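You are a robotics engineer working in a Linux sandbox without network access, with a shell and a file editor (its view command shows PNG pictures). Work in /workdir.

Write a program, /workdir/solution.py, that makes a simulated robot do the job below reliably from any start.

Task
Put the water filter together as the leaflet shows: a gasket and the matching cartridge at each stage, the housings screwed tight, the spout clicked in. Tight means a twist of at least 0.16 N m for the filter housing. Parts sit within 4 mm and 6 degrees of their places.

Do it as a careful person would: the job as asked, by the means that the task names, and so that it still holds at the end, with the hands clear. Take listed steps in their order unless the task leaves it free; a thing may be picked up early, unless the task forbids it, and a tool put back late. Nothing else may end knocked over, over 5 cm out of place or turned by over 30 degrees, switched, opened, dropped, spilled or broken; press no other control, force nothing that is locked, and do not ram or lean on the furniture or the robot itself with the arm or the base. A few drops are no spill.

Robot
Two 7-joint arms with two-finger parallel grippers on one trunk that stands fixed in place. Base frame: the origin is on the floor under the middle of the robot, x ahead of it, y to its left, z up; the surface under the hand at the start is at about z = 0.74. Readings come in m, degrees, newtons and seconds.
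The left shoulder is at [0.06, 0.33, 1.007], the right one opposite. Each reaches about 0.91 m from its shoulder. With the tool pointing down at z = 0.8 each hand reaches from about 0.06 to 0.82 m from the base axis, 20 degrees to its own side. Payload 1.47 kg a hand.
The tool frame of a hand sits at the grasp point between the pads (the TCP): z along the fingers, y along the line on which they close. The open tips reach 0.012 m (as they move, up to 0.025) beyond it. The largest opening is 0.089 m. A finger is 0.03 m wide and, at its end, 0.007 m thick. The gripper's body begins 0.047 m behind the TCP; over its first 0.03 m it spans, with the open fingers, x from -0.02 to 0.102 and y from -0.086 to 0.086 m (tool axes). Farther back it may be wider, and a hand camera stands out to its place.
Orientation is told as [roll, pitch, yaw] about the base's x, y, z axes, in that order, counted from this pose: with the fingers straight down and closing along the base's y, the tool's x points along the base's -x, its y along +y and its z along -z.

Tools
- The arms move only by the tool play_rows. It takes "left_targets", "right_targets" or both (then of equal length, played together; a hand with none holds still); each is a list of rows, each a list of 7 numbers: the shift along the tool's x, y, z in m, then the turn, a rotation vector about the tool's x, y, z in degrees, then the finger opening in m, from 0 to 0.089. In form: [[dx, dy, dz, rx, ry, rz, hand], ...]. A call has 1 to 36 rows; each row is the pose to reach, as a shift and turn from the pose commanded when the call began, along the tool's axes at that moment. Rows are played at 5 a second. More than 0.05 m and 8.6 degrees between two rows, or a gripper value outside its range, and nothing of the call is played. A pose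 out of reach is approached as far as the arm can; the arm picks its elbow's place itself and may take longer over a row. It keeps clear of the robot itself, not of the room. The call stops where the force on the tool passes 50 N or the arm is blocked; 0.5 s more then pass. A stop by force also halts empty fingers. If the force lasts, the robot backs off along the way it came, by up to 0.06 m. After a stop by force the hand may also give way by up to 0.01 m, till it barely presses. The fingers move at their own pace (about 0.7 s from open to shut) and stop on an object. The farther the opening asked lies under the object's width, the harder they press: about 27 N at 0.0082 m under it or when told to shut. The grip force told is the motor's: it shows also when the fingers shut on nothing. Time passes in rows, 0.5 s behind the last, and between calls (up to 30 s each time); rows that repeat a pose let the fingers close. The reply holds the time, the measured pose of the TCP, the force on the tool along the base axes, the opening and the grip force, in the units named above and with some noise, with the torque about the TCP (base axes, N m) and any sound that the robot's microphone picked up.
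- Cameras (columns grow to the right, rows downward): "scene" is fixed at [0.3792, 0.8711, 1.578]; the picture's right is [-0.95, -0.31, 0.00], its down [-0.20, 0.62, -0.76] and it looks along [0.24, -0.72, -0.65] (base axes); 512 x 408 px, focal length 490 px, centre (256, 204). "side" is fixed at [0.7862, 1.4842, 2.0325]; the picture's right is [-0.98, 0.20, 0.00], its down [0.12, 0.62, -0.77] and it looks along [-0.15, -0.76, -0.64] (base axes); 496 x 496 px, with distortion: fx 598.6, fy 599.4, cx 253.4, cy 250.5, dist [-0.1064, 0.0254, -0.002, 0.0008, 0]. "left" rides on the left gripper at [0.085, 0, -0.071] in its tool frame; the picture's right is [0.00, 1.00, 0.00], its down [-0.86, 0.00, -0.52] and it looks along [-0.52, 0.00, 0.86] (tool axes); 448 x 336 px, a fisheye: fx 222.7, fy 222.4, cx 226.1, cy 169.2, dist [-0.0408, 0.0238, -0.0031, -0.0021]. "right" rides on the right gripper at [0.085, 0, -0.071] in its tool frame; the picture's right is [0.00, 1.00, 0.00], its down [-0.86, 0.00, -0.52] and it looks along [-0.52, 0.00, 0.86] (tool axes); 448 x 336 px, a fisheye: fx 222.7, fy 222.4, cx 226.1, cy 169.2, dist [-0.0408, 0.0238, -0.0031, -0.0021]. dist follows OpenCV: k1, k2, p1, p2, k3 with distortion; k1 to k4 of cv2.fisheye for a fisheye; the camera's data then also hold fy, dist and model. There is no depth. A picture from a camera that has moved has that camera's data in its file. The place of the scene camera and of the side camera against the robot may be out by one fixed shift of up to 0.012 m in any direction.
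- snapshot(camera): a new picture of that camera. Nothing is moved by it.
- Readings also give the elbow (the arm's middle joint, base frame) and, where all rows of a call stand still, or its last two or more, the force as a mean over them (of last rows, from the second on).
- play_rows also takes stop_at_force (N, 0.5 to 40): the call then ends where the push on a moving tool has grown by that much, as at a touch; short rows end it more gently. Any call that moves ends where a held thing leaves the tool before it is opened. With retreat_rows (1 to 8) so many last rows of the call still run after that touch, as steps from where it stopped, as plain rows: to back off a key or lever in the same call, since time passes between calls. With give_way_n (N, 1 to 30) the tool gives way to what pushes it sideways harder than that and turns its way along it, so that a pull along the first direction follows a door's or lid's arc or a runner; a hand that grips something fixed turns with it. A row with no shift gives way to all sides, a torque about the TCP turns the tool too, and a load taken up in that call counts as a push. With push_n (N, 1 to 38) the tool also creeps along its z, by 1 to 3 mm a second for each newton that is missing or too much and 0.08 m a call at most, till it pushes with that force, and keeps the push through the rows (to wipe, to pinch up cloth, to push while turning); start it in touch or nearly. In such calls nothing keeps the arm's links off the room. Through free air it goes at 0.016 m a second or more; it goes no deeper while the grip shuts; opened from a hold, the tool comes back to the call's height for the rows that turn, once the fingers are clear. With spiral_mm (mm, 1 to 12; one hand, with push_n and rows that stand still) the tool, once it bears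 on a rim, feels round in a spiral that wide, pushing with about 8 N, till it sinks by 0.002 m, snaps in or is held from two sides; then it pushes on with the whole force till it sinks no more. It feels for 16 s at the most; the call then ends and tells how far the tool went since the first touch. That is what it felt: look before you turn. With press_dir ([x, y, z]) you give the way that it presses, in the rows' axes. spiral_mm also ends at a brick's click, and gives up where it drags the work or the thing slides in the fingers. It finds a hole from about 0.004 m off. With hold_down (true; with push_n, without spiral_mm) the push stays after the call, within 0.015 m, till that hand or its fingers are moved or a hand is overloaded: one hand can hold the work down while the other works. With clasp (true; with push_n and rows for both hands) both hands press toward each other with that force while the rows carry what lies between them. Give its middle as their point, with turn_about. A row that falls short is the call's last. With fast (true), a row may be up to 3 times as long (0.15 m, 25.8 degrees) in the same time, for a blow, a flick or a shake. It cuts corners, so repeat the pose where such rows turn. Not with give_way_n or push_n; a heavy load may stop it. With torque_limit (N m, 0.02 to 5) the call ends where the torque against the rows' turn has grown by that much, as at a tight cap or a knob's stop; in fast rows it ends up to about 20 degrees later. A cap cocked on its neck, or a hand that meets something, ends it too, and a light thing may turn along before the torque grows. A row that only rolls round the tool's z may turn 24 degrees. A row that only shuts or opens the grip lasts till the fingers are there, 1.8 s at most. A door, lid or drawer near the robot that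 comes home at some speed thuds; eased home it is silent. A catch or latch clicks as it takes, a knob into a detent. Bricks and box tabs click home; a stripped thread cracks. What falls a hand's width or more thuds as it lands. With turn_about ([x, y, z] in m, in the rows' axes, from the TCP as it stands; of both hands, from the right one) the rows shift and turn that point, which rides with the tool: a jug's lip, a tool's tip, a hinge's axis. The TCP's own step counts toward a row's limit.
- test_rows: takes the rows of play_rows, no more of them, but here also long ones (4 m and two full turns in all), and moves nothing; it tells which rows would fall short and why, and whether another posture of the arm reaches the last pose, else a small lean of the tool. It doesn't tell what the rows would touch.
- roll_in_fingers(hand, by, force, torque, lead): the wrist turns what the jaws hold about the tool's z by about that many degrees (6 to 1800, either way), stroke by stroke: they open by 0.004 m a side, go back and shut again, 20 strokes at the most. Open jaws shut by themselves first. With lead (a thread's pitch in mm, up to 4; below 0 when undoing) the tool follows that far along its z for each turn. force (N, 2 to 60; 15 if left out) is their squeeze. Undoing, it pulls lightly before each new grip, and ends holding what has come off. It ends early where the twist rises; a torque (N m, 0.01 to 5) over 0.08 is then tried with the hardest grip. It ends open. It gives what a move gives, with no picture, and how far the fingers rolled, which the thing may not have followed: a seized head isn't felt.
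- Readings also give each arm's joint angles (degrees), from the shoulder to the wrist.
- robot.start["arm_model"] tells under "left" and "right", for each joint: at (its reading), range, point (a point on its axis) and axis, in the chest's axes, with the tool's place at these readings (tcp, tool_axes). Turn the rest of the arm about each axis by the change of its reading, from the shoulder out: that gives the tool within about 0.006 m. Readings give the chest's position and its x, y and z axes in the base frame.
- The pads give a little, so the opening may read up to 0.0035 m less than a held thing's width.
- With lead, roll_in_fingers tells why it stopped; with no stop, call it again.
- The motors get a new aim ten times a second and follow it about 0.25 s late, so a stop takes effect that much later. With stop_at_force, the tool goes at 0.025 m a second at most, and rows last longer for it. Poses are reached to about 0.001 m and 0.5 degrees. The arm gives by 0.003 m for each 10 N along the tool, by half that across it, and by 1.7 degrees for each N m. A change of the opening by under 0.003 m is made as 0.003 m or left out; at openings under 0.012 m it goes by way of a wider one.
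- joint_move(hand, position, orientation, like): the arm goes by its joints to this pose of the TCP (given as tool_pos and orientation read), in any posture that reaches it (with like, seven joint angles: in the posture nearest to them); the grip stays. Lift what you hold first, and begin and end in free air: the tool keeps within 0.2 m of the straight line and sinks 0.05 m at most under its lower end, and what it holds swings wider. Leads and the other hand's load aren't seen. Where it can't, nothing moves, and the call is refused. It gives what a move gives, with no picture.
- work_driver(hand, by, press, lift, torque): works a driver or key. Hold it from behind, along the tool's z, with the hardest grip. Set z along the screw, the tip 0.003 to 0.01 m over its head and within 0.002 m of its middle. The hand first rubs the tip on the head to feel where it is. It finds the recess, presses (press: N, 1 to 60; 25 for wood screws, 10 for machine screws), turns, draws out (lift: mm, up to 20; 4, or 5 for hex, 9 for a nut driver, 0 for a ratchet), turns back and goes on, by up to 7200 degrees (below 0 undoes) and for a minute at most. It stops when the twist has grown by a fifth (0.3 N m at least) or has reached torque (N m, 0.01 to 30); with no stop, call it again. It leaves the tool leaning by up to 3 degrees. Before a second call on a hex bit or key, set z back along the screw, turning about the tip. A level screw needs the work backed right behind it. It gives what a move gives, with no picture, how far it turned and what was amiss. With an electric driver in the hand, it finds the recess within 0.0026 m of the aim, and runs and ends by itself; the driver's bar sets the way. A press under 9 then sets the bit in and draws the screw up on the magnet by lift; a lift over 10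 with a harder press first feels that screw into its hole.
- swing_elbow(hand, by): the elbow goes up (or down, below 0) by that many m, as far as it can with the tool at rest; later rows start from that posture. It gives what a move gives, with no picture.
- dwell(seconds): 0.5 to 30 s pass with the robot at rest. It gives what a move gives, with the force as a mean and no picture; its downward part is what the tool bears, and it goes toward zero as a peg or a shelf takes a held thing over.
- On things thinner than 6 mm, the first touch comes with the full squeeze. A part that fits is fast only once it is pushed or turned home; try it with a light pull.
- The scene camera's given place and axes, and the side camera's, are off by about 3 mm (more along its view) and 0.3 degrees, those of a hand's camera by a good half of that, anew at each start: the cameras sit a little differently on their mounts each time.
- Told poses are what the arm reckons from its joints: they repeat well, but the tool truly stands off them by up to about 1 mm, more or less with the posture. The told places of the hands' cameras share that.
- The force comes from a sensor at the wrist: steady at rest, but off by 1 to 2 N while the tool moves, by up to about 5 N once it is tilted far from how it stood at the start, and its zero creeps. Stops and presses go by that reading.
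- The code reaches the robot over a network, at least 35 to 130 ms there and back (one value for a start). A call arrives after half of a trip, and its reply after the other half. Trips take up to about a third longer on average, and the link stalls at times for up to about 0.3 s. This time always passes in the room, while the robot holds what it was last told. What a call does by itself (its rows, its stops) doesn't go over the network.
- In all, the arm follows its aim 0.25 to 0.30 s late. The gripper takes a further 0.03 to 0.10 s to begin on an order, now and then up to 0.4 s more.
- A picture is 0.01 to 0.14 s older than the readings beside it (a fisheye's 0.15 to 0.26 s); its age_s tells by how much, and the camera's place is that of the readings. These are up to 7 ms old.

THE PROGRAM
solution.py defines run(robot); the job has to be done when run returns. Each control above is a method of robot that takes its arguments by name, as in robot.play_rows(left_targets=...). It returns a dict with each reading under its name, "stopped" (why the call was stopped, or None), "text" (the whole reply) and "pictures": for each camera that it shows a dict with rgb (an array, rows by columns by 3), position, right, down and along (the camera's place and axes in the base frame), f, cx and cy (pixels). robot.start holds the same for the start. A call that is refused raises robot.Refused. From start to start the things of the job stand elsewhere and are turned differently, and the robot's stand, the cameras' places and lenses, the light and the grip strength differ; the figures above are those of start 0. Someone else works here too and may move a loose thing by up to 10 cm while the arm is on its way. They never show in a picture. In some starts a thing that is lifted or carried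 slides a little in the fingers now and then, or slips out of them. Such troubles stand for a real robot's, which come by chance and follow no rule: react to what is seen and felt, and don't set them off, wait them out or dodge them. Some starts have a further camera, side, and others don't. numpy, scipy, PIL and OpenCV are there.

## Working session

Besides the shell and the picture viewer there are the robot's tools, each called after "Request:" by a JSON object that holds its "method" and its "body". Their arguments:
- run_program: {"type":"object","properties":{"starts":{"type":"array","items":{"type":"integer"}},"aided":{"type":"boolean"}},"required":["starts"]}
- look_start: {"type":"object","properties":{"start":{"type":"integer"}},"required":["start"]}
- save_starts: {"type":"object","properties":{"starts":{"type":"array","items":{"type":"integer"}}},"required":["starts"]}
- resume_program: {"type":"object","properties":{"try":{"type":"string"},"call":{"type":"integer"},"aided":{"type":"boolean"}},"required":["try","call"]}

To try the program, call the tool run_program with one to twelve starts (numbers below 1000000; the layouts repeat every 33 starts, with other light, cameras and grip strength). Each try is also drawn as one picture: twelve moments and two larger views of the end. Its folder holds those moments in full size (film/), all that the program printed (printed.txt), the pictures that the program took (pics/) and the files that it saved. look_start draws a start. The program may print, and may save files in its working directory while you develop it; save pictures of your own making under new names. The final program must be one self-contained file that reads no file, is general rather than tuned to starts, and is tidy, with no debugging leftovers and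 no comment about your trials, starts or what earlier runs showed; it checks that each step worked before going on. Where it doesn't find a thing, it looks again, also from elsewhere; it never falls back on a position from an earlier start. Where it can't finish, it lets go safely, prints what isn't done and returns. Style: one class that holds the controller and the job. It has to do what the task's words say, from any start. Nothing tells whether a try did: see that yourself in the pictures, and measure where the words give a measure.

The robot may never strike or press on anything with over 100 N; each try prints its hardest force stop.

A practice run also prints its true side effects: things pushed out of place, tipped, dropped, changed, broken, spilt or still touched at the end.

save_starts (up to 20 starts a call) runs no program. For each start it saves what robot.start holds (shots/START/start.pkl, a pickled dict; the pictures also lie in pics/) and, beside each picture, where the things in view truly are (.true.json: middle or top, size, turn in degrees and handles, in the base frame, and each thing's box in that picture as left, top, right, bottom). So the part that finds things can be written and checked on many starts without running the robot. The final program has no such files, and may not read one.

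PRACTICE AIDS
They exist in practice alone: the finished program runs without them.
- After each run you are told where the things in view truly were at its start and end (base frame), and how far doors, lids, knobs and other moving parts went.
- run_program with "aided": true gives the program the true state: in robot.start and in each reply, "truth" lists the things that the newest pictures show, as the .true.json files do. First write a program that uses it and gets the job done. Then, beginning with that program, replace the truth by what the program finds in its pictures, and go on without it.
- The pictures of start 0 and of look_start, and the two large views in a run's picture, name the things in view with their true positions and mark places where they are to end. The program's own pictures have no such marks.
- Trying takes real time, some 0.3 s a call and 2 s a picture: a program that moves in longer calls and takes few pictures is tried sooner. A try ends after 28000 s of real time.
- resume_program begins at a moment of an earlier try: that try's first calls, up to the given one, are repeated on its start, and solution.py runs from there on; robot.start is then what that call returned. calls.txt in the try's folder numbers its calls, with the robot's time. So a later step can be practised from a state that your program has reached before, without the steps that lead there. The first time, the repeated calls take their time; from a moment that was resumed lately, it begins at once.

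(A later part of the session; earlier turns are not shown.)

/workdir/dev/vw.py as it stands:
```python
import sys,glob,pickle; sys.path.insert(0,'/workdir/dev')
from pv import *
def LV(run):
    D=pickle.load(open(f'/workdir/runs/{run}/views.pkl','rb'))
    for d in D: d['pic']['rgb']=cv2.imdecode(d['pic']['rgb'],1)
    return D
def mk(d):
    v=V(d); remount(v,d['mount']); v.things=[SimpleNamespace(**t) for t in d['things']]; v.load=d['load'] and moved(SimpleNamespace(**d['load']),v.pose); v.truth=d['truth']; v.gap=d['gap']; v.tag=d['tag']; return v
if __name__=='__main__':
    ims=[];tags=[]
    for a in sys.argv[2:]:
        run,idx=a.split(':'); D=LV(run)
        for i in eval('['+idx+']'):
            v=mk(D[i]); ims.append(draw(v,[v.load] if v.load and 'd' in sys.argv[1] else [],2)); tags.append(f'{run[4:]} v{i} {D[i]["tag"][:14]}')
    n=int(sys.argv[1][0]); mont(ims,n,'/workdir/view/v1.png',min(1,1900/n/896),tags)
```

Request:
{"method": "run_program", "body": {"starts": [101,112,116,120,127,130,22,23,25,26,27,29], "aided": true}}

```text
start 101: the program ran to its end; ended at 922 s after 485 calls; force stops 0; side effects: none; picture: runs/026_start101/film.png
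truly, at the start (base frame, m): rubber gasket middle [0.664, 0.493, 0.755], turned -90.0 degrees; sediment cartridge middle [0.73, 0.384, 0.791], turned 170.0 degrees; rubber gasket middle [0.665, 0.405, 0.755], turned -90.0 degrees; carbon cartridge middle [0.756, 0.309, 0.791], turned 96.0 degrees; rubber gasket middle [0.665, 0.317, 0.755], turned -90.0 degrees; mineral cartridge middle [0.748, 0.493, 0.791], turned -90.0 degrees; filter housing middle [0.735, -0.14, 0.804], turned -100.0 degrees; filter housing middle [0.758, -0.235, 0.773], turned -96.0 degrees; filter housing middle [0.74, -0.331, 0.804], turned -86.0 degrees; gooseneck spout middle [0.621, -0.206, 0.837], turned -86.0 degrees
truly, at the end (base frame, m): rubber gasket middle [0.647, 0.208, 0.775], turned -136.0 degrees; sediment cartridge middle [0.647, 0.207, 0.835], turned 153.0 degrees; rubber gasket middle [0.644, 0.119, 0.775], turned -92.0 degrees; carbon cartridge middle [0.645, 0.119, 0.835], turned 80.0 degrees; rubber gasket middle [0.643, 0.032, 0.775], turned -91.0 degrees; mineral cartridge middle [0.642, 0.031, 0.835], turned -136.0 degrees; filter housing middle [0.647, 0.207, 0.838], turned -53.0 degrees; filter housing middle [0.642, 0.031, 0.838], turned -98.0 degrees; filter housing middle [0.645, 0.119, 0.838], turned -55.0 degrees; gooseneck spout middle [0.612, -0.045, 0.867], turned -91.0 degrees; parts tray middle [0.706, 0.405, 0.746], turned -90.0 degrees
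The water filter is put together.

start 112: the program ran to its end; ended at 934 s after 506 calls; force stops 0; side effects: none; picture: runs/026_start112/film.png
truly, at the start (base frame, m): rubber gasket middle [0.663, 0.404, 0.755], turned -90.0 degrees; sediment cartridge middle [0.734, 0.283, 0.791], turned -45.0 degrees; rubber gasket middle [0.663, 0.316, 0.755], turned -90.0 degrees; carbon cartridge middle [0.747, 0.228, 0.791], turned -90.0 degrees; rubber gasket middle [0.663, 0.228, 0.755], turned -90.0 degrees; mineral cartridge middle [0.747, 0.404, 0.791], turned -90.0 degrees; filter housing middle [0.726, -0.231, 0.773], turned -173.0 degrees; filter housing middle [0.738, -0.33, 0.804], turned -91.0 degrees; filter housing middle [0.692, -0.432, 0.773], turned 175.0 degrees; gooseneck spout middle [0.628, -0.284, 0.837], turned -91.0 degrees; parts tray middle [0.708, -0.329, 0.759], turned -91.0 degrees; filter base middle [0.645, -0.012, 0.772], turned -90.0 degrees
truly, at the end (base frame, m): rubber gasket middle [0.648, 0.107, 0.775], turned -137.0 degrees; sediment cartridge middle [0.648, 0.107, 0.835], turned -61.0 degrees; rubber gasket middle [0.644, 0.019, 0.775], turned -122.0 degrees; carbon cartridge middle [0.645, 0.019, 0.835], turned -107.0 degrees; rubber gasket middle [0.642, -0.069, 0.775], turned -107.0 degrees; mineral cartridge middle [0.642, -0.069, 0.835], turned -139.0 degrees; filter housing middle [0.645, 0.019, 0.838], turned 66.0 degrees; filter housing middle [0.648, 0.107, 0.838], turned -55.0 degrees; filter housing middle [0.642, -0.069, 0.838], turned -159.0 degrees; gooseneck spout middle [0.611, -0.145, 0.867], turned -91.0 degrees
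Trouble: the housing is not where it was.
The water filter is put together.

start 116: the program ran to its end; ended at 808 s after 418 calls; force stops 0; side effects: none; picture: runs/026_start116/film.png
truly, at the start (base frame, m): rubber gasket middle [0.663, 0.304, 0.755], turned -90.0 degrees; sediment cartridge middle [0.728, 0.213, 0.791], turned 10.0 degrees; rubber gasket middle [0.663, 0.216, 0.755], turned -90.0 degrees; carbon cartridge middle [0.747, 0.128, 0.791], turned -90.0 degrees; rubber gasket middle [0.663, 0.128, 0.755], turned -90.0 degrees; mineral cartridge middle [0.732, 0.274, 0.791], turned -4.0 degrees; filter housing middle [0.756, -0.365, 0.804], turned -95.0 degrees; filter housing middle [0.749, -0.453, 0.804], turned -95.0 degrees; filter housing middle [0.741, -0.541, 0.804], turned -95.0 degrees; gooseneck spout middle [0.643, -0.4, 0.837], turned -95.0 degrees
truly, at the end (base frame, m): rubber gasket middle [0.647, 0.006, 0.775], turned -121.0 degrees; sediment cartridge middle [0.647, 0.005, 0.835], turned -6.0 degrees; rubber gasket middle [0.645, -0.083, 0.775], turned -106.0 degrees; carbon cartridge middle [0.645, -0.082, 0.835], turned -105.0 degrees; rubber gasket middle [0.644, -0.17, 0.775], turned -106.0 degrees; mineral cartridge middle [0.644, -0.17, 0.835], turned 9.0 degrees; filter housing middle [0.647, 0.006, 0.838], turned -84.0 degrees; filter housing middle [0.645, -0.082, 0.838], turned -54.0 degrees; filter housing middle [0.644, -0.17, 0.838], turned -82.0 degrees; gooseneck spout middle [0.614, -0.246, 0.867], turned -91.0 degrees
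The water filter is put together.

start 120: the program ran to its end; ended at 912 s after 504 calls; force stops 0; side effects: none; picture: runs/026_start120/film.png
truly, at the start (base frame, m): rubber gasket middle [0.662, 0.391, 0.755], turned -91.0 degrees; sediment cartridge middle [0.745, 0.302, 0.791], turned -91.0 degrees; rubber gasket middle [0.661, 0.303, 0.755], turned -91.0 degrees; carbon cartridge middle [0.755, 0.24, 0.791], turned -97.0 degrees; rubber gasket middle [0.66, 0.215, 0.755], turned -91.0 degrees; mineral cartridge middle [0.731, 0.382, 0.791], turned 126.0 degrees; filter housing middle [0.727, -0.259, 0.773], turned -143.0 degrees; filter housing middle [0.735, -0.341, 0.804], turned -90.0 degrees; filter housing middle [0.735, -0.429, 0.804], turned -90.0 degrees; gooseneck spout middle [0.625, -0.297, 0.837], turned -90.0 degrees
truly, at the end (base frame, m): rubber gasket middle [0.646, 0.106, 0.775], turned -91.0 degrees; sediment cartridge middle [0.646, 0.107, 0.835], turned -106.0 degrees; rubber gasket middle [0.644, 0.018, 0.775], turned -92.0 degrees; carbon cartridge middle [0.644, 0.019, 0.835], turned -89.0 degrees; rubber gasket middle [0.643, -0.07, 0.775], turned -106.0 degrees; mineral cartridge middle [0.643, -0.069, 0.835], turned 76.0 degrees; filter housing middle [0.643, -0.07, 0.838], turned -160.0 degrees; filter housing middle [0.646, 0.106, 0.838], turned -99.0 degrees; filter housing middle [0.644, 0.018, 0.838], turned -41.0 degrees; gooseneck spout middle [0.613, -0.146, 0.867], turned -90.0 degrees
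Trouble: the carbon slipped out of the fingers.
Trouble: the housing is not where it was.
The water filter is put together.

start 127: the program ran to its end; ended at 903 s after 472 calls; force stops 0; side effects: none; picture: runs/026_start127/film.png
truly, at the start (base frame, m): rubber gasket middle [0.67, 0.42, 0.755], turned -93.0 degrees; sediment cartridge middle [0.73, 0.345, 0.791], turned -156.0 degrees; rubber gasket middle [0.665, 0.332, 0.755], turned -93.0 degrees; carbon cartridge middle [0.726, 0.263, 0.791], turned 142.0 degrees; rubber gasket middle [0.661, 0.244, 0.755], turned -93.0 degrees; mineral cartridge middle [0.754, 0.415, 0.791], turned -93.0 degrees; filter housing middle [0.721, -0.262, 0.773], turned -176.0 degrees; filter housing middle [0.748, -0.355, 0.804], turned -80.0 degrees; filter housing middle [0.74, -0.447, 0.773], turned 174.0 degrees; gooseneck spout middle [0.632, -0.331, 0.837], turned -80.0 degrees; filter base middle [0.645, -0.012, 0.772], turned -90.0 degrees
truly, at the end (base frame, m): rubber gasket middle [0.645, 0.107, 0.775], turned -136.0 degrees; sediment cartridge middle [0.646, 0.106, 0.835], turned 177.0 degrees; rubber gasket middle [0.646, 0.019, 0.775], turned -151.0 degrees; carbon cartridge middle [0.645, 0.018, 0.835], turned 118.0 degrees; rubber gasket middle [0.644, -0.069, 0.775], turned -16.0 degrees; mineral cartridge middle [0.644, -0.07, 0.835], turned -135.0 degrees; filter housing middle [0.645, 0.018, 0.838], turned -159.0 degrees; filter housing middle [0.646, 0.106, 0.838], turned -37.0 degrees; filter housing middle [0.644, -0.07, 0.838], turned -129.0 degrees; gooseneck spout middle [0.615, -0.146, 0.867], turned -90.0 degrees
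The water filter is put together.

start 130: the program ran to its end; ended at 916 s after 515 calls; force stops 0; side effects: none; picture: runs/026_start130/film.png
truly, at the start (base frame, m): rubber gasket middle [0.667, 0.313, 0.755], turned -95.0 degrees; sediment cartridge middle [0.753, 0.23, 0.791], turned 170.0 degrees; rubber gasket middle [0.66, 0.226, 0.755], turned -95.0 degrees; carbon cartridge middle [0.714, 0.141, 0.791], turned 99.0 degrees; rubber gasket middle [0.653, 0.138, 0.755], turned -95.0 degrees; mineral cartridge middle [0.751, 0.307, 0.791], turned -95.0 degrees; filter housing middle [0.742, -0.344, 0.804], turned -88.0 degrees; filter housing middle [0.744, -0.432, 0.804], turned -88.0 degrees; filter housing middle [0.693, -0.514, 0.773], turned -32.0 degrees; gooseneck spout middle [0.633, -0.391, 0.837], turned -88.0 degrees
truly, at the end (base frame, m): rubber gasket middle [0.647, 0.006, 0.775], turned -92.0 degrees; sediment cartridge middle [0.647, 0.007, 0.835], turned 145.0 degrees; rubber gasket middle [0.644, -0.081, 0.775], turned -107.0 degrees; carbon cartridge middle [0.644, -0.081, 0.835], turned 73.0 degrees; rubber gasket middle [0.642, -0.169, 0.775], turned -107.0 degrees; mineral cartridge middle [0.642, -0.169, 0.835], turned -152.0 degrees; filter housing middle [0.646, 0.007, 0.838], turned -25.0 degrees; filter housing middle [0.644, -0.081, 0.838], turned -54.0 degrees; filter housing middle [0.642, -0.169, 0.838], turned 141.0 degrees; gooseneck spout middle [0.611, -0.245, 0.867], turned -90.0 degrees
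Trouble: the sediment is not seen to sit in its place.
The water filter is put together.

start 22: the program ran to its end; ended at 869 s after 460 calls; force stops 0; side effects: none; picture: runs/026_start22/film.png
truly, at the start (base frame, m): rubber gasket middle [0.663, 0.404, 0.755], turned -90.0 degrees; sediment cartridge middle [0.768, 0.352, 0.791], turned 8.0 degrees; rubber gasket middle [0.663, 0.316, 0.755], turned -90.0 degrees; carbon cartridge middle [0.726, 0.297, 0.791], turned -9.0 degrees; rubber gasket middle [0.663, 0.228, 0.755], turned -90.0 degrees; mineral cartridge middle [0.747, 0.404, 0.791], turned -90.0 degrees; filter housing middle [0.765, -0.276, 0.804], turned -107.0 degrees; filter housing middle [0.685, -0.356, 0.773], turned 18.0 degrees; filter housing middle [0.647, -0.43, 0.804], turned -79.0 degrees; gooseneck spout middle [0.647, -0.286, 0.837], turned -107.0 degrees
truly, at the end (base frame, m): rubber gasket middle [0.648, 0.107, 0.775], turned -137.0 degrees; sediment cartridge middle [0.648, 0.106, 0.835], turned 7.0 degrees; rubber gasket middle [0.645, 0.019, 0.775], turned -122.0 degrees; carbon cartridge middle [0.645, 0.018, 0.835], turned -41.0 degrees; rubber gasket middle [0.642, -0.069, 0.775], turned -16.0 degrees; mineral cartridge middle [0.643, -0.069, 0.835], turned -107.0 degrees; filter housing middle [0.648, 0.107, 0.838], turned -100.0 degrees; filter housing middle [0.642, -0.069, 0.838], turned 142.0 degrees; filter housing middle [0.645, 0.019, 0.838], turned -27.0 degrees; gooseneck spout middle [0.612, -0.145, 0.867], turned -91.0 degrees
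The water filter is put together.

start 23: the program ran to its end; ended at 998 s after 538 calls; force stops 0; side effects: none; picture: runs/026_start23/film.png
truly, at the start (base frame, m): rubber gasket middle [0.664, 0.398, 0.755], turned -89.0 degrees; sediment cartridge middle [0.755, 0.334, 0.791], turned 104.0 degrees; rubber gasket middle [0.665, 0.31, 0.755], turned -89.0 degrees; carbon cartridge middle [0.766, 0.22, 0.791], turned -71.0 degrees; rubber gasket middle [0.667, 0.222, 0.755], turned -89.0 degrees; mineral cartridge middle [0.748, 0.399, 0.791], turned -89.0 degrees; filter housing middle [0.738, -0.286, 0.804], turned -86.0 degrees; filter housing middle [0.745, -0.374, 0.804], turned -86.0 degrees; filter housing middle [0.673, -0.424, 0.773], turned 95.0 degrees; gooseneck spout middle [0.632, -0.338, 0.837], turned -86.0 degrees; filter base middle [0.645, -0.012, 0.772], turned -90.0 degrees; parts tray middle [0.707, 0.31, 0.746], turned -89.0 degrees
truly, at the end (base frame, m): rubber gasket middle [0.646, 0.106, 0.775], turned -91.0 degrees; sediment cartridge middle [0.645, 0.106, 0.835], turned 88.0 degrees; rubber gasket middle [0.644, 0.019, 0.775], turned -91.0 degrees; carbon cartridge middle [0.645, 0.018, 0.835], turned -76.0 degrees; rubber gasket middle [0.643, -0.07, 0.775], turned -106.0 degrees; mineral cartridge middle [0.644, -0.07, 0.835], turned -136.0 degrees; filter housing middle [0.646, 0.106, 0.838], turned -84.0 degrees; filter housing middle [0.645, 0.018, 0.838], turned -11.0 degrees; filter housing middle [0.643, -0.07, 0.838], turned 140.0 degrees; gooseneck spout middle [0.614, -0.146, 0.867], turned -90.0 degrees
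Trouble: the sediment is not seen to sit in its place.
The water filter is put together.

start 25: the program ran to its end; ended at 828 s after 450 calls; force stops 0; side effects: none; picture: runs/026_start25/film.png
truly, at the start (base frame, m): rubber gasket middle [0.659, 0.426, 0.755], turned -86.0 degrees; sediment cartridge middle [0.759, 0.32, 0.791], turned 58.0 degrees; rubber gasket middle [0.665, 0.338, 0.755], turned -86.0 degrees; carbon cartridge middle [0.755, 0.256, 0.791], turned -86.0 degrees; rubber gasket middle [0.671, 0.251, 0.755], turned -86.0 degrees; mineral cartridge middle [0.756, 0.456, 0.791], turned -38.0 degrees; filter housing middle [0.715, -0.248, 0.773], turned 1.0 degrees; filter housing middle [0.743, -0.355, 0.804], turned -95.0 degrees; filter housing middle [0.662, -0.451, 0.804], turned 102.0 degrees; gooseneck spout middle [0.637, -0.301, 0.837], turned -95.0 degrees; filter base middle [0.645, -0.012, 0.772], turned -90.0 degrees; parts tray middle [0.707, 0.341, 0.746], turned -86.0 degrees
truly, at the end (base frame, m): rubber gasket middle [0.648, 0.108, 0.775], turned -92.0 degrees; sediment cartridge middle [0.648, 0.107, 0.835], turned 38.0 degrees; rubber gasket middle [0.645, 0.019, 0.775], turned -92.0 degrees; carbon cartridge middle [0.645, 0.02, 0.835], turned -107.0 degrees; rubber gasket middle [0.642, -0.068, 0.775], turned -107.0 degrees; mineral cartridge middle [0.643, -0.069, 0.835], turned -88.0 degrees; filter housing middle [0.642, -0.069, 0.838], turned -145.0 degrees; filter housing middle [0.649, 0.107, 0.838], turned -55.0 degrees; filter housing middle [0.645, 0.019, 0.838], turned 158.0 degrees; gooseneck spout middle [0.612, -0.144, 0.867], turned -91.0 degrees
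The water filter is put together.

start 26: the program ran to its end; ended at 857 s after 457 calls; force stops 0; side effects: none; picture: runs/026_start26/film.png
truly, at the start (base frame, m): rubber gasket middle [0.667, 0.404, 0.755], turned -87.0 degrees; sediment cartridge middle [0.767, 0.366, 0.791], turned 146.0 degrees; rubber gasket middle [0.672, 0.316, 0.755], turned -87.0 degrees; carbon cartridge middle [0.761, 0.233, 0.791], turned -87.0 degrees; rubber gasket middle [0.677, 0.228, 0.755], turned -87.0 degrees; mineral cartridge middle [0.747, 0.43, 0.791], turned 56.0 degrees; filter housing middle [0.754, -0.299, 0.804], turned -90.0 degrees; filter housing middle [0.754, -0.387, 0.804], turned -90.0 degrees; filter housing middle [0.716, -0.464, 0.773], turned 178.0 degrees; gooseneck spout middle [0.644, -0.343, 0.837], turned -90.0 degrees; filter base middle [0.645, -0.012, 0.772], turned -90.0 degrees
truly, at the end (base frame, m): rubber gasket middle [0.646, 0.107, 0.775], turned -136.0 degrees; sediment cartridge middle [0.646, 0.106, 0.835], turned 128.0 degrees; rubber gasket middle [0.644, 0.018, 0.775], turned -121.0 degrees; carbon cartridge middle [0.645, 0.018, 0.835], turned -120.0 degrees; rubber gasket middle [0.644, -0.07, 0.775], turned -106.0 degrees; mineral cartridge middle [0.644, -0.07, 0.835], turned 23.0 degrees; filter housing middle [0.646, 0.107, 0.838], turned -84.0 degrees; filter housing middle [0.645, 0.019, 0.838], turned -24.0 degrees; filter housing middle [0.643, -0.069, 0.838], turned -159.0 degrees; gooseneck spout middle [0.614, -0.145, 0.867], turned -90.0 degrees
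The water filter is put together.

start 27: the program ran to its end; ended at 878 s after 469 calls; force stops 0; side effects: none; picture: runs/026_start27/film.png
truly, at the start (base frame, m): rubber gasket middle [0.666, 0.424, 0.755], turned -94.0 degrees; sediment cartridge middle [0.737, 0.312, 0.791], turned 148.0 degrees; rubber gasket middle [0.661, 0.336, 0.755], turned -94.0 degrees; carbon cartridge middle [0.753, 0.224, 0.791], turned 12.0 degrees; rubber gasket middle [0.655, 0.249, 0.755], turned -94.0 degrees; mineral cartridge middle [0.726, 0.375, 0.791], turned -110.0 degrees; filter housing middle [0.735, -0.253, 0.804], turned -90.0 degrees; filter housing middle [0.721, -0.344, 0.773], turned 155.0 degrees; filter housing middle [0.735, -0.429, 0.804], turned -90.0 degrees; gooseneck spout middle [0.625, -0.297, 0.837], turned -90.0 degrees
truly, at the end (base frame, m): rubber gasket middle [0.645, 0.106, 0.775], turned -120.0 degrees; sediment cartridge middle [0.645, 0.106, 0.835], turned 121.0 degrees; rubber gasket middle [0.644, 0.018, 0.775], turned -91.0 degrees; carbon cartridge middle [0.644, 0.018, 0.835], turned -16.0 degrees; rubber gasket middle [0.643, -0.07, 0.775], turned -106.0 degrees; mineral cartridge middle [0.643, -0.07, 0.835], turned -137.0 degrees; filter housing middle [0.645, 0.106, 0.838], turned -53.0 degrees; filter housing middle [0.643, -0.07, 0.838], turned -143.0 degrees; filter housing middle [0.644, 0.018, 0.838], turned -38.0 degrees; gooseneck spout middle [0.614, -0.146, 0.867], turned -90.0 degrees
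The water filter is put together.

start 29: the program ran to its end; ended at 898 s after 491 calls; force stops 0; side effects: none; picture: runs/026_start29/film.png
truly, at the start (base frame, m): rubber gasket middle [0.678, 0.402, 0.755], turned -94.0 degrees; sediment cartridge middle [0.755, 0.309, 0.791], turned -94.0 degrees; rubber gasket middle [0.671, 0.315, 0.755], turned -94.0 degrees; carbon cartridge middle [0.768, 0.242, 0.791], turned 26.0 degrees; rubber gasket middle [0.665, 0.227, 0.755], turned -94.0 degrees; mineral cartridge middle [0.751, 0.363, 0.791], turned -161.0 degrees; filter housing middle [0.736, -0.275, 0.804], turned -87.0 degrees; filter housing middle [0.74, -0.363, 0.804], turned -87.0 degrees; filter housing middle [0.725, -0.441, 0.773], turned 15.0 degrees; gooseneck spout middle [0.628, -0.325, 0.837], turned -87.0 degrees; filter base middle [0.645, -0.012, 0.772], turned -90.0 degrees; parts tray middle [0.713, 0.312, 0.746], turned -94.0 degrees; parts tray middle [0.71, -0.365, 0.759], turned -87.0 degrees
truly, at the end (base frame, m): rubber gasket middle [0.646, 0.107, 0.775], turned -120.0 degrees; sediment cartridge middle [0.646, 0.106, 0.835], turned -121.0 degrees; rubber gasket middle [0.646, 0.018, 0.775], turned -90.0 degrees; carbon cartridge middle [0.645, 0.018, 0.835], turned 30.0 degrees; rubber gasket middle [0.645, -0.07, 0.775], turned -106.0 degrees; mineral cartridge middle [0.645, -0.07, 0.835], turned -166.0 degrees; filter housing middle [0.646, 0.106, 0.838], turned -89.0 degrees; filter housing middle [0.645, 0.018, 0.838], turned -84.0 degrees; filter housing middle [0.645, -0.07, 0.838], turned 131.0 degrees; gooseneck spout middle [0.616, -0.146, 0.867], turned -89.0 degrees
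Trouble: the housing slipped out of the fingers.
The water filter is put together.
```

```bash
cd /workdir; cp -r src src_026; for d in runs/026_*; do echo "== $d"; grep -E "!!|FEEL|heard|STOP|FAILED|STRAIGHTEN| NO " $d/log.txt | grep -v "snap" | grep -v "roll_in_fingers STOP" | grep -v "NO 3" | cut -c1-170; done
```

```text
== runs/026_start101
   385/269 TRAVEL FAILED right [525.0 0.0 874.0] [ 0.  0. -1.] tw 249 lag 0.7 cannot 0 J[11, 57, 10, 45, -8, 77, -60]
   385/269 TRAVEL FAILED right [525.0 0.0 874.0] [ 0.  0. -1.] tw 234 lag 0.7 cannot 0 J[11, 57, 10, 45, -8, 77, -60]
   385/269 TRAVEL FAILED right [525.0 0.0 874.0] [ 0.  0. -1.] tw 264 lag 0.7 cannot 0 J[11, 57, 10, 45, -8, 77, -60]
   385/269 TRAVEL FAILED right [525.0 -80.0 874.0] [ 0.  0. -1.] tw 241 lag 0.7 cannot 0 J[11, 57, 10, 45, -8, 77, -60]
   385/269 TRAVEL FAILED right [525.0 -80.0 874.0] [ 0.  0. -1.] tw 256 lag 0.7 cannot 0 J[11, 57, 10, 45, -8, 77, -60]
   385/269 TRAVEL FAILED right [525.0 -80.0 874.0] [ 0.  0. -1.] tw 226 lag 0.7 cannot 0 J[11, 57, 10, 45, -8, 77, -60]
   385/269 TRAVEL FAILED right [525.0 80.0 874.0] [ 0.  0. -1.] tw 243 lag 0.7 cannot 0 J[11, 57, 10, 45, -8, 77, -60]
   385/269 TRAVEL FAILED right [525.0 80.0 874.0] [ 0.  0. -1.] tw 228 lag 0.7 cannot 0 J[11, 57, 10, 45, -8, 77, -60]
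   385/269 TRAVEL FAILED right [525.0 80.0 874.0] [ 0.  0. -1.] tw 258 lag 0.7 cannot 0 J[11, 57, 10, 45, -8, 77, -60]
   724/395 STRAIGHTEN right J[-78, -45, 112, 155, -12, -58, 48] J[-16, -32, 0, 134, 0, 77, 5]
!! The water filter is put together.
== runs/026_start112
   5/4 STRAIGHTEN right J[-51, 42, 83, 91, -42, 84, -144] J[-2, -33, -10, 134, -6, 78, -143]
   539/327 STRAIGHTEN right J[123, 99, -48, 137, 60, -43, 62] J[-16, -32, 0, 134, 0, 78, 0]
   723/399 STRAIGHTEN right J[-95, -48, 133, 151, 5, -71, 36] J[-16, -32, 0, 134, 0, 78, 3]
     v67 housing NO 1 ev 0.79 0.16 0.04 sc 0.19 [527.6 -0.0 800.5] err [18.6 9.0 0.5] tilt 0.0/0
!! Trouble: the housing is not where it was.
     v69 housing NO 2 ev 0.86 0.31 0.00 sc 0.31 [643.4 -68.1 842.7] err [-1.6 -87.1 4.7] tilt 0.7/0
!! The water filter is put together.
== runs/026_start116
!! The water filter is put together.
== runs/026_start120
   273/202 play_rows STOP stopped in row 23 (left hand): the held thing left the tool; the commanded pose is now the measured one
!! Trouble: the carbon slipped out of the fingers.
     v42 carbon NO 2 ev 0.99 0.29 -0.00 sc 0.29 [643.2 18.8 834.6] err [126.2 22.8 47.6] tilt 1.9/0
   672/381 STRAIGHTEN right J[166, -61, -127, 46, -45, 87, -14] J[-15, -32, 0, 134, 0, 78, -29]
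   710/402 STRAIGHTEN right J[-15, 68, 61, 147, 8, -86, -55] J[-16, -32, 0, 134, 0, 78, 3]
     v71 housing NO 1 ev 0.79 0.24 0.02 sc 0.26 [529.4 -0.6 800.5] err [17.4 7.4 0.5] tilt 0.0/0
!! Trouble: the housing is not where it was.
     v73 housing NO 2 ev 0.86 0.33 -0.08 sc 0.29 [643.1 -69.1 843.2] err [-0.9 -87.1 5.2] tilt 1.2/0
!! The water filter is put together.
== runs/026_start127
   536/317 STRAIGHTEN right J[81, 69, -21, 130, 53, -84, 26] J[-16, -32, 0, 134, 0, 78, 0]
   715/389 STRAIGHTEN right J[-67, -87, 138, 135, 62, -56, 48] J[-16, -32, 0, 134, 0, 78, 0]
!! The water filter is put together.
== runs/026_start130
!! Trouble: the sediment is not seen to sit in its place.
   725/425 STRAIGHTEN right J[-63, -70, 123, 149, 30, -47, -121] J[-2, -33, -10, 134, -6, 78, -143]
!! The water filter is put together.
== runs/026_start22
   654/357 STRAIGHTEN right J[85, -31, -98, 150, 9, -13, -52] J[-16, -32, 0, 134, 0, 78, -28]
!! The water filter is put together.
== runs/026_start23
!! Trouble: the sediment is not seen to sit in its place.
   761/428 TRAVEL FAILED right [676.9 -480.0 904.8] [-0.   0.2 -1. ] tw 113 lag 0.0 cannot 0 J[0, 43, -28, 67, 31, 80, 55]
   763/430 TRAVEL FAILED right [675.3 -416.9 912.3] [-0.3 -0.  -1. ] tw 100 lag 0.0 cannot 0 J[6, 53, -31, 49, 19, 96, 68]
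   807/455 STRAIGHTEN right J[100, 56, -41, 145, 40, -57, -144] J[-2, -33, -11, 134, -6, 78, -143]
!! The water filter is put together.
== runs/026_start25
   644/364 STRAIGHTEN right J[92, 75, -31, 130, 57, -74, 34] J[-16, -33, 0, 134, 0, 77, 0]
!! The water filter is put together.
== runs/026_start26
   671/371 STRAIGHTEN right J[63, 66, -7, 126, 45, -94, 14] J[-16, -32, 0, 134, 0, 78, 0]
!! The water filter is put together.
== runs/026_start27
   673/371 STRAIGHTEN right J[89, 72, -29, 131, 55, -75, 32] J[-16, -32, 0, 134, 0, 77, 1]
!! The water filter is put together.
== runs/026_start29
   503/314 play_rows STOP stopped in row 5 (right hand): the held thing left the tool; the commanded pose is now the measured one
!! Trouble: the housing slipped out of the fingers.
     v58 housing NO 2 ev 0.85 0.28 -0.07 sc 0.24 [645.4 17.4 842.3] err [0.4 -89.6 4.3] tilt 1.2/0
   682/387 STRAIGHTEN right J[109, -17, -128, 146, -13, -21, -32] J[-16, -33, 0, 135, 0, 77, -34]
!! The water filter is put together.
```

View /workdir/runs/026_start29/film.png

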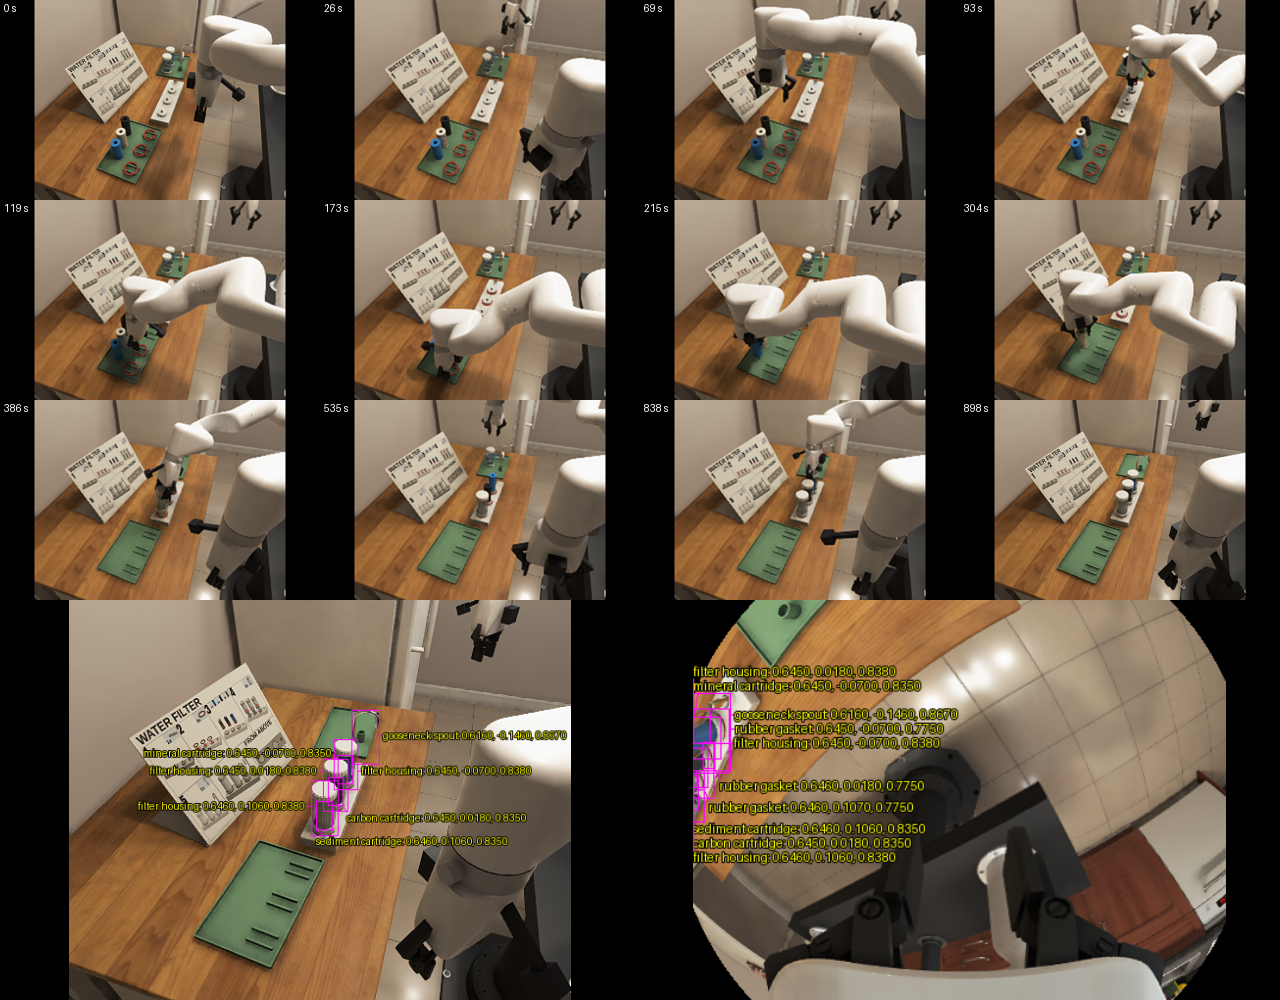

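```bash
cd /workdir; awk '/fit_housing\(0/,/screw_housing\(0/' runs/026_start101/log.txt | grep -v "TRAVEL FAILED" | cut -c1-175 | head -50; echo; awk '/fit_housing\(2/,/Trouble/' runs/026_start112/log.txt | cut -c1-175 | head -30;  echo; awk '/fit_cartridge\(0/,/Trouble/' runs/026_start130/log.txt | cut -c1-175 | head -30; echo; awk '/fit_cartridge\(0/,/Trouble/' runs/026_start23/log.txt | cut -c1-175 | tail -7
```

```text
364/253 fit_housing(0,) cpu 14
     v49 housing OK 1 ev 0.78 0.85 0.63 sc 1.17 [735.8 -140.0 804.5] err [0.8 0.0 0.5] tilt 0.0/0
     v50 housing OK 1 ev 0.82 0.81 0.56 sc 1.09 [735.8 -139.7 804.5] err [0.8 0.3 0.5] tilt 0.0/0
   383/268 grip right housing lean 0 twist 243 gap 0.0571 28.6 miss [0.0 -0.2 0.0] Fz 0.7
   385/269 SET DOWN
       fit_load v51 1 1 score 1.13 err [-0.6 0.1 -0.4] tilt 0.6/0
       fit_load v51 1 1 score 1.13 err [-0.6 0.1 -0.4] tilt 0.5/0
     in hand change True [-0.5 -0.9 -0.0] [ 0.3 -0.2 -0. ]
   396/275 lower to [725.0] got [525.1 -149.6 740.3] F [0.4, 0.0, 0.7] gap 0.0571 28.0 lean 0 twist 248
     v52 housing OK 1 ev 0.80 0.76 0.79 sc 1.16 [524.9 -149.2 800.5] err [-1.1 -0.2 0.5] tilt 0.0/0
     v53 housing OK 1 ev 0.86 0.73 0.62 sc 1.04 [524.7 -149.6 800.5] err [-1.3 -0.6 0.5] tilt 0.0/0
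   417/291 grip left housing lean 0 twist 330 gap 0.0581 27.5 miss [-0.6 0.4 -0.2] Fz 0.6
   427/295 lower to [728.0] got [526.6 220.4 739.8] F [0.0, 0.6, -0.3] gap 0.0581 27.9 lean 0 twist 327
       fit_load v54 1 1 score 1.16 err [-0.1 0.3 0.2] tilt 0.3/0
       fit_load v54 1 1 score 1.16 err [-0.1 0.3 0.4] tilt 0.2/0
     in hand change True [0.4 -0.6 0.0] [-0.   0.2 -0. ]
     v55 base OK 1 ev 0.31 0.69 0.49 sc 0.94 [643.5 88.8 740.0] err [-1.5 0.8 0.0] tilt 0.0/0 yaw -0.1/0.0
       fit_load v55 1 1 score 1.14 err [-0.1 -1.0 -0.8] tilt 0.2/0
   443/306 lower to [808.5] got [643.9 207.4 808.5] F [0.0, 0.3, -1.2] gap 0.0581 27.7 lean 0 twist 326
   447/307 lower to [775.5] got [643.8 207.1 783.4] F [-0.1, 0.0, -0.1] gap 0.0581 28.2 lean 0 twist 327
     v56 housing OK 1 ev 0.84 0.79 0.56 sc 1.07 [643.7 206.2 843.3] err [-1.3 -0.8 -0.7] tilt 0.1/0
450/310 screw_housing(0,) cpu 22

675/372 fit_housing(2,) cpu 17
     v64 housing OK 1 ev 0.89 0.67 0.22 sc 0.78 [692.2 -431.4 773.0] err [0.2 0.6 0.0] tilt 90.5/90
     v65 housing OK 1 ev 0.97 0.58 0.08 sc 0.61 [694.2 -431.8 773.0] err [2.2 0.2 0.0] tilt 90.5/90
   695/387 grip right housing lean 0 twist 184 gap 0.056 27.4 miss [-0.2 -0.4 0.1] Fz 0.1
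   696/388 SET DOWN
       fit_load v66 1 1 score 0.54 err [-3.6 -2.5 2.5] tilt 0.9/5
       fit_load v66 7 17 score 1.01 err [2.1 0.4 3.6] tilt 20.6/5
       fit_load v66 1 1 score 1.06 err [2.0 0.3 3.7] tilt 20.6/5
     in hand change False [4.9 0.5 27.5] [-0.  20.6 -0.1]
   713/395 lower to [725.0] got [525.9 0.8 747.9] F [-0.1, 0.2, 0.0] gap 0.056 28.0 lean 69 twist 176
   723/399 STRAIGHTEN right J[-95, -48, 133, 151, 5, -71, 36] J[-16, -32, 0, 134, 0, 78, 3]
     v67 housing NO 1 ev 0.79 0.16 0.04 sc 0.19 [527.6 -0.0 800.5] err [18.6 9.0 0.5] tilt 0.0/0
!! Trouble: the housing is not where it was.

289/216 fit_cartridge(0,) cpu 11
     v44 sediment OK 1 ev 0.99 0.62 0.83 sc 1.04 [755.4 229.1 791.5] err [1.4 -0.9 0.5] tilt 0.0/0
     v45 sediment OK 1 ev 0.99 0.72 0.87 sc 1.15 [753.7 229.1 791.5] err [-0.3 -0.9 0.5] tilt 0.0/0
   303/229 grip left sediment lean 0 twist 33 gap 0.0368 27.8 miss [0.5 -0.6 0.5] Fz 0.8
   314/233 lower to [728.0] got [525.8 0.2 740.4] F [0.0, 0.2, 0.8] gap 0.0368 27.3 lean 0 twist 34
       fit_load v46 1 1 score 0.95 err [0.9 -0.8 0.0] tilt 0.3/0
       fit_load v46 1 1 score 0.95 err [1.0 -0.8 -0.1] tilt 0.3/0
     in hand change True [-0.9 -0.5 -0.0] [ 0.1  0.3 -0. ]
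     v47 base OK 1 ev 0.54 0.82 0.67 sc 1.16 [646.1 -112.0 740.0] err [1.1 0.0 0.0] tilt 0.0/0 yaw -0.0/0.0
       fit_load v47 1 1 score 0.75 err [-0.1 -0.6 -0.1] tilt 0.1/0
   326/244 lower to [812.0] got [645.5 6.2 811.6] F [0.2, 0.3, 0.1] gap 0.0368 27.8 lean 0 twist 28
   330/245 lower to [779.0] got [645.2 6.2 787.0] F [0.1, 0.1, 0.9] gap 0.0368 27.3 lean 0 twist 29
     v48 sediment OK 1 ev 0.99 0.64 0.56 sc 0.92 [639.8 5.6 840.4] err [-5.2 -0.4 5.4] tilt 2.8/0
!! Trouble: the sediment is not seen to sit in its place.

     in hand change True [0.2 0.4 0.1] [-0.   0.6  0. ]
     v51 base OK 1 ev 0.37 0.94 0.88 sc 1.38 [644.3 -11.4 740.0] err [-0.7 0.6 0.0] tilt 0.0/0 yaw -0.2/0.0
       fit_load v51 1 1 score 1.04 err [-0.2 0.9 -1.2] tilt 0.4/0
   381/270 lower to [812.0] got [644.3 106.2 811.6] F [0.2, -0.1, -0.1] gap 0.0372 22.7 lean 0 twist 51
   385/271 lower to [779.0] got [644.8 106.4 786.7] F [0.6, -0.1, 0.3] gap 0.0372 22.7 lean 0 twist 51
     v52 sediment OK 1 ev 0.99 0.62 0.75 sc 1.00 [640.9 105.1 836.6] err [-4.1 -0.9 1.6] tilt 2.9/0
!! Trouble: the sediment is not seen to sit in its place.
```

```bash
cd /workdir; awk '/fit_housing\(2/,/Trouble/' runs/026_start120/log.txt | cut -c1-175 | head -12; grep -h -A3 "SET DOWN" runs/026_*/log.txt | grep -E "fit_load" | cut -c1-100 | awk '{print $3,$4,$6,$8,$9,$10,$12}' | column -c 200; python3 dev/vw.py 3d 026_start112:64,65,66 026_start120:70 026_start26:66 026_start130:48
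```

```text
659/374 fit_housing(2,) cpu 18
     v68 housing OK 1 ev 0.90 0.67 0.24 sc 0.79 [728.0 -258.3 773.1] err [1.0 0.7 0.1] tilt 90.4/90
   672/381 STRAIGHTEN right J[166, -61, -127, 46, -45, 87, -14] J[-15, -32, 0, 134, 0, 78, -29]
     v69 housing OK 1 ev 0.99 0.66 0.11 sc 0.71 [727.7 -257.7 773.1] err [0.7 1.3 0.1] tilt 90.4/90
   685/391 grip right housing lean 0 twist 210 gap 0.056 27.0 miss [0.2 0.6 -0.4] Fz 0.5
   687/392 SET DOWN
       fit_load v70 1 1 score 0.48 err [-7.6 -3.8 4.4] tilt 1.8/7
       fit_load v70 7 17 score 1.15 err [1.0 0.9 2.8] tilt 18.8/7
       fit_load v70 1 1 score 1.15 err [0.9 0.8 2.8] tilt 18.6/7
     in hand change False [0.7 -0.0 27.4] [-0.  18.6  0.1]
   700/398 lower to [725.0] got [525.9 0.7 746.6] F [0.5, 0.9, -0.2] gap 0.056 27.5 lean 71 twist 177
   710/402 STRAIGHTEN right J[-15, 68, 61, 147, 8, -86, -55] J[-16, -32, 0, 134, 0, 78, 3]bash: column: command not found
```

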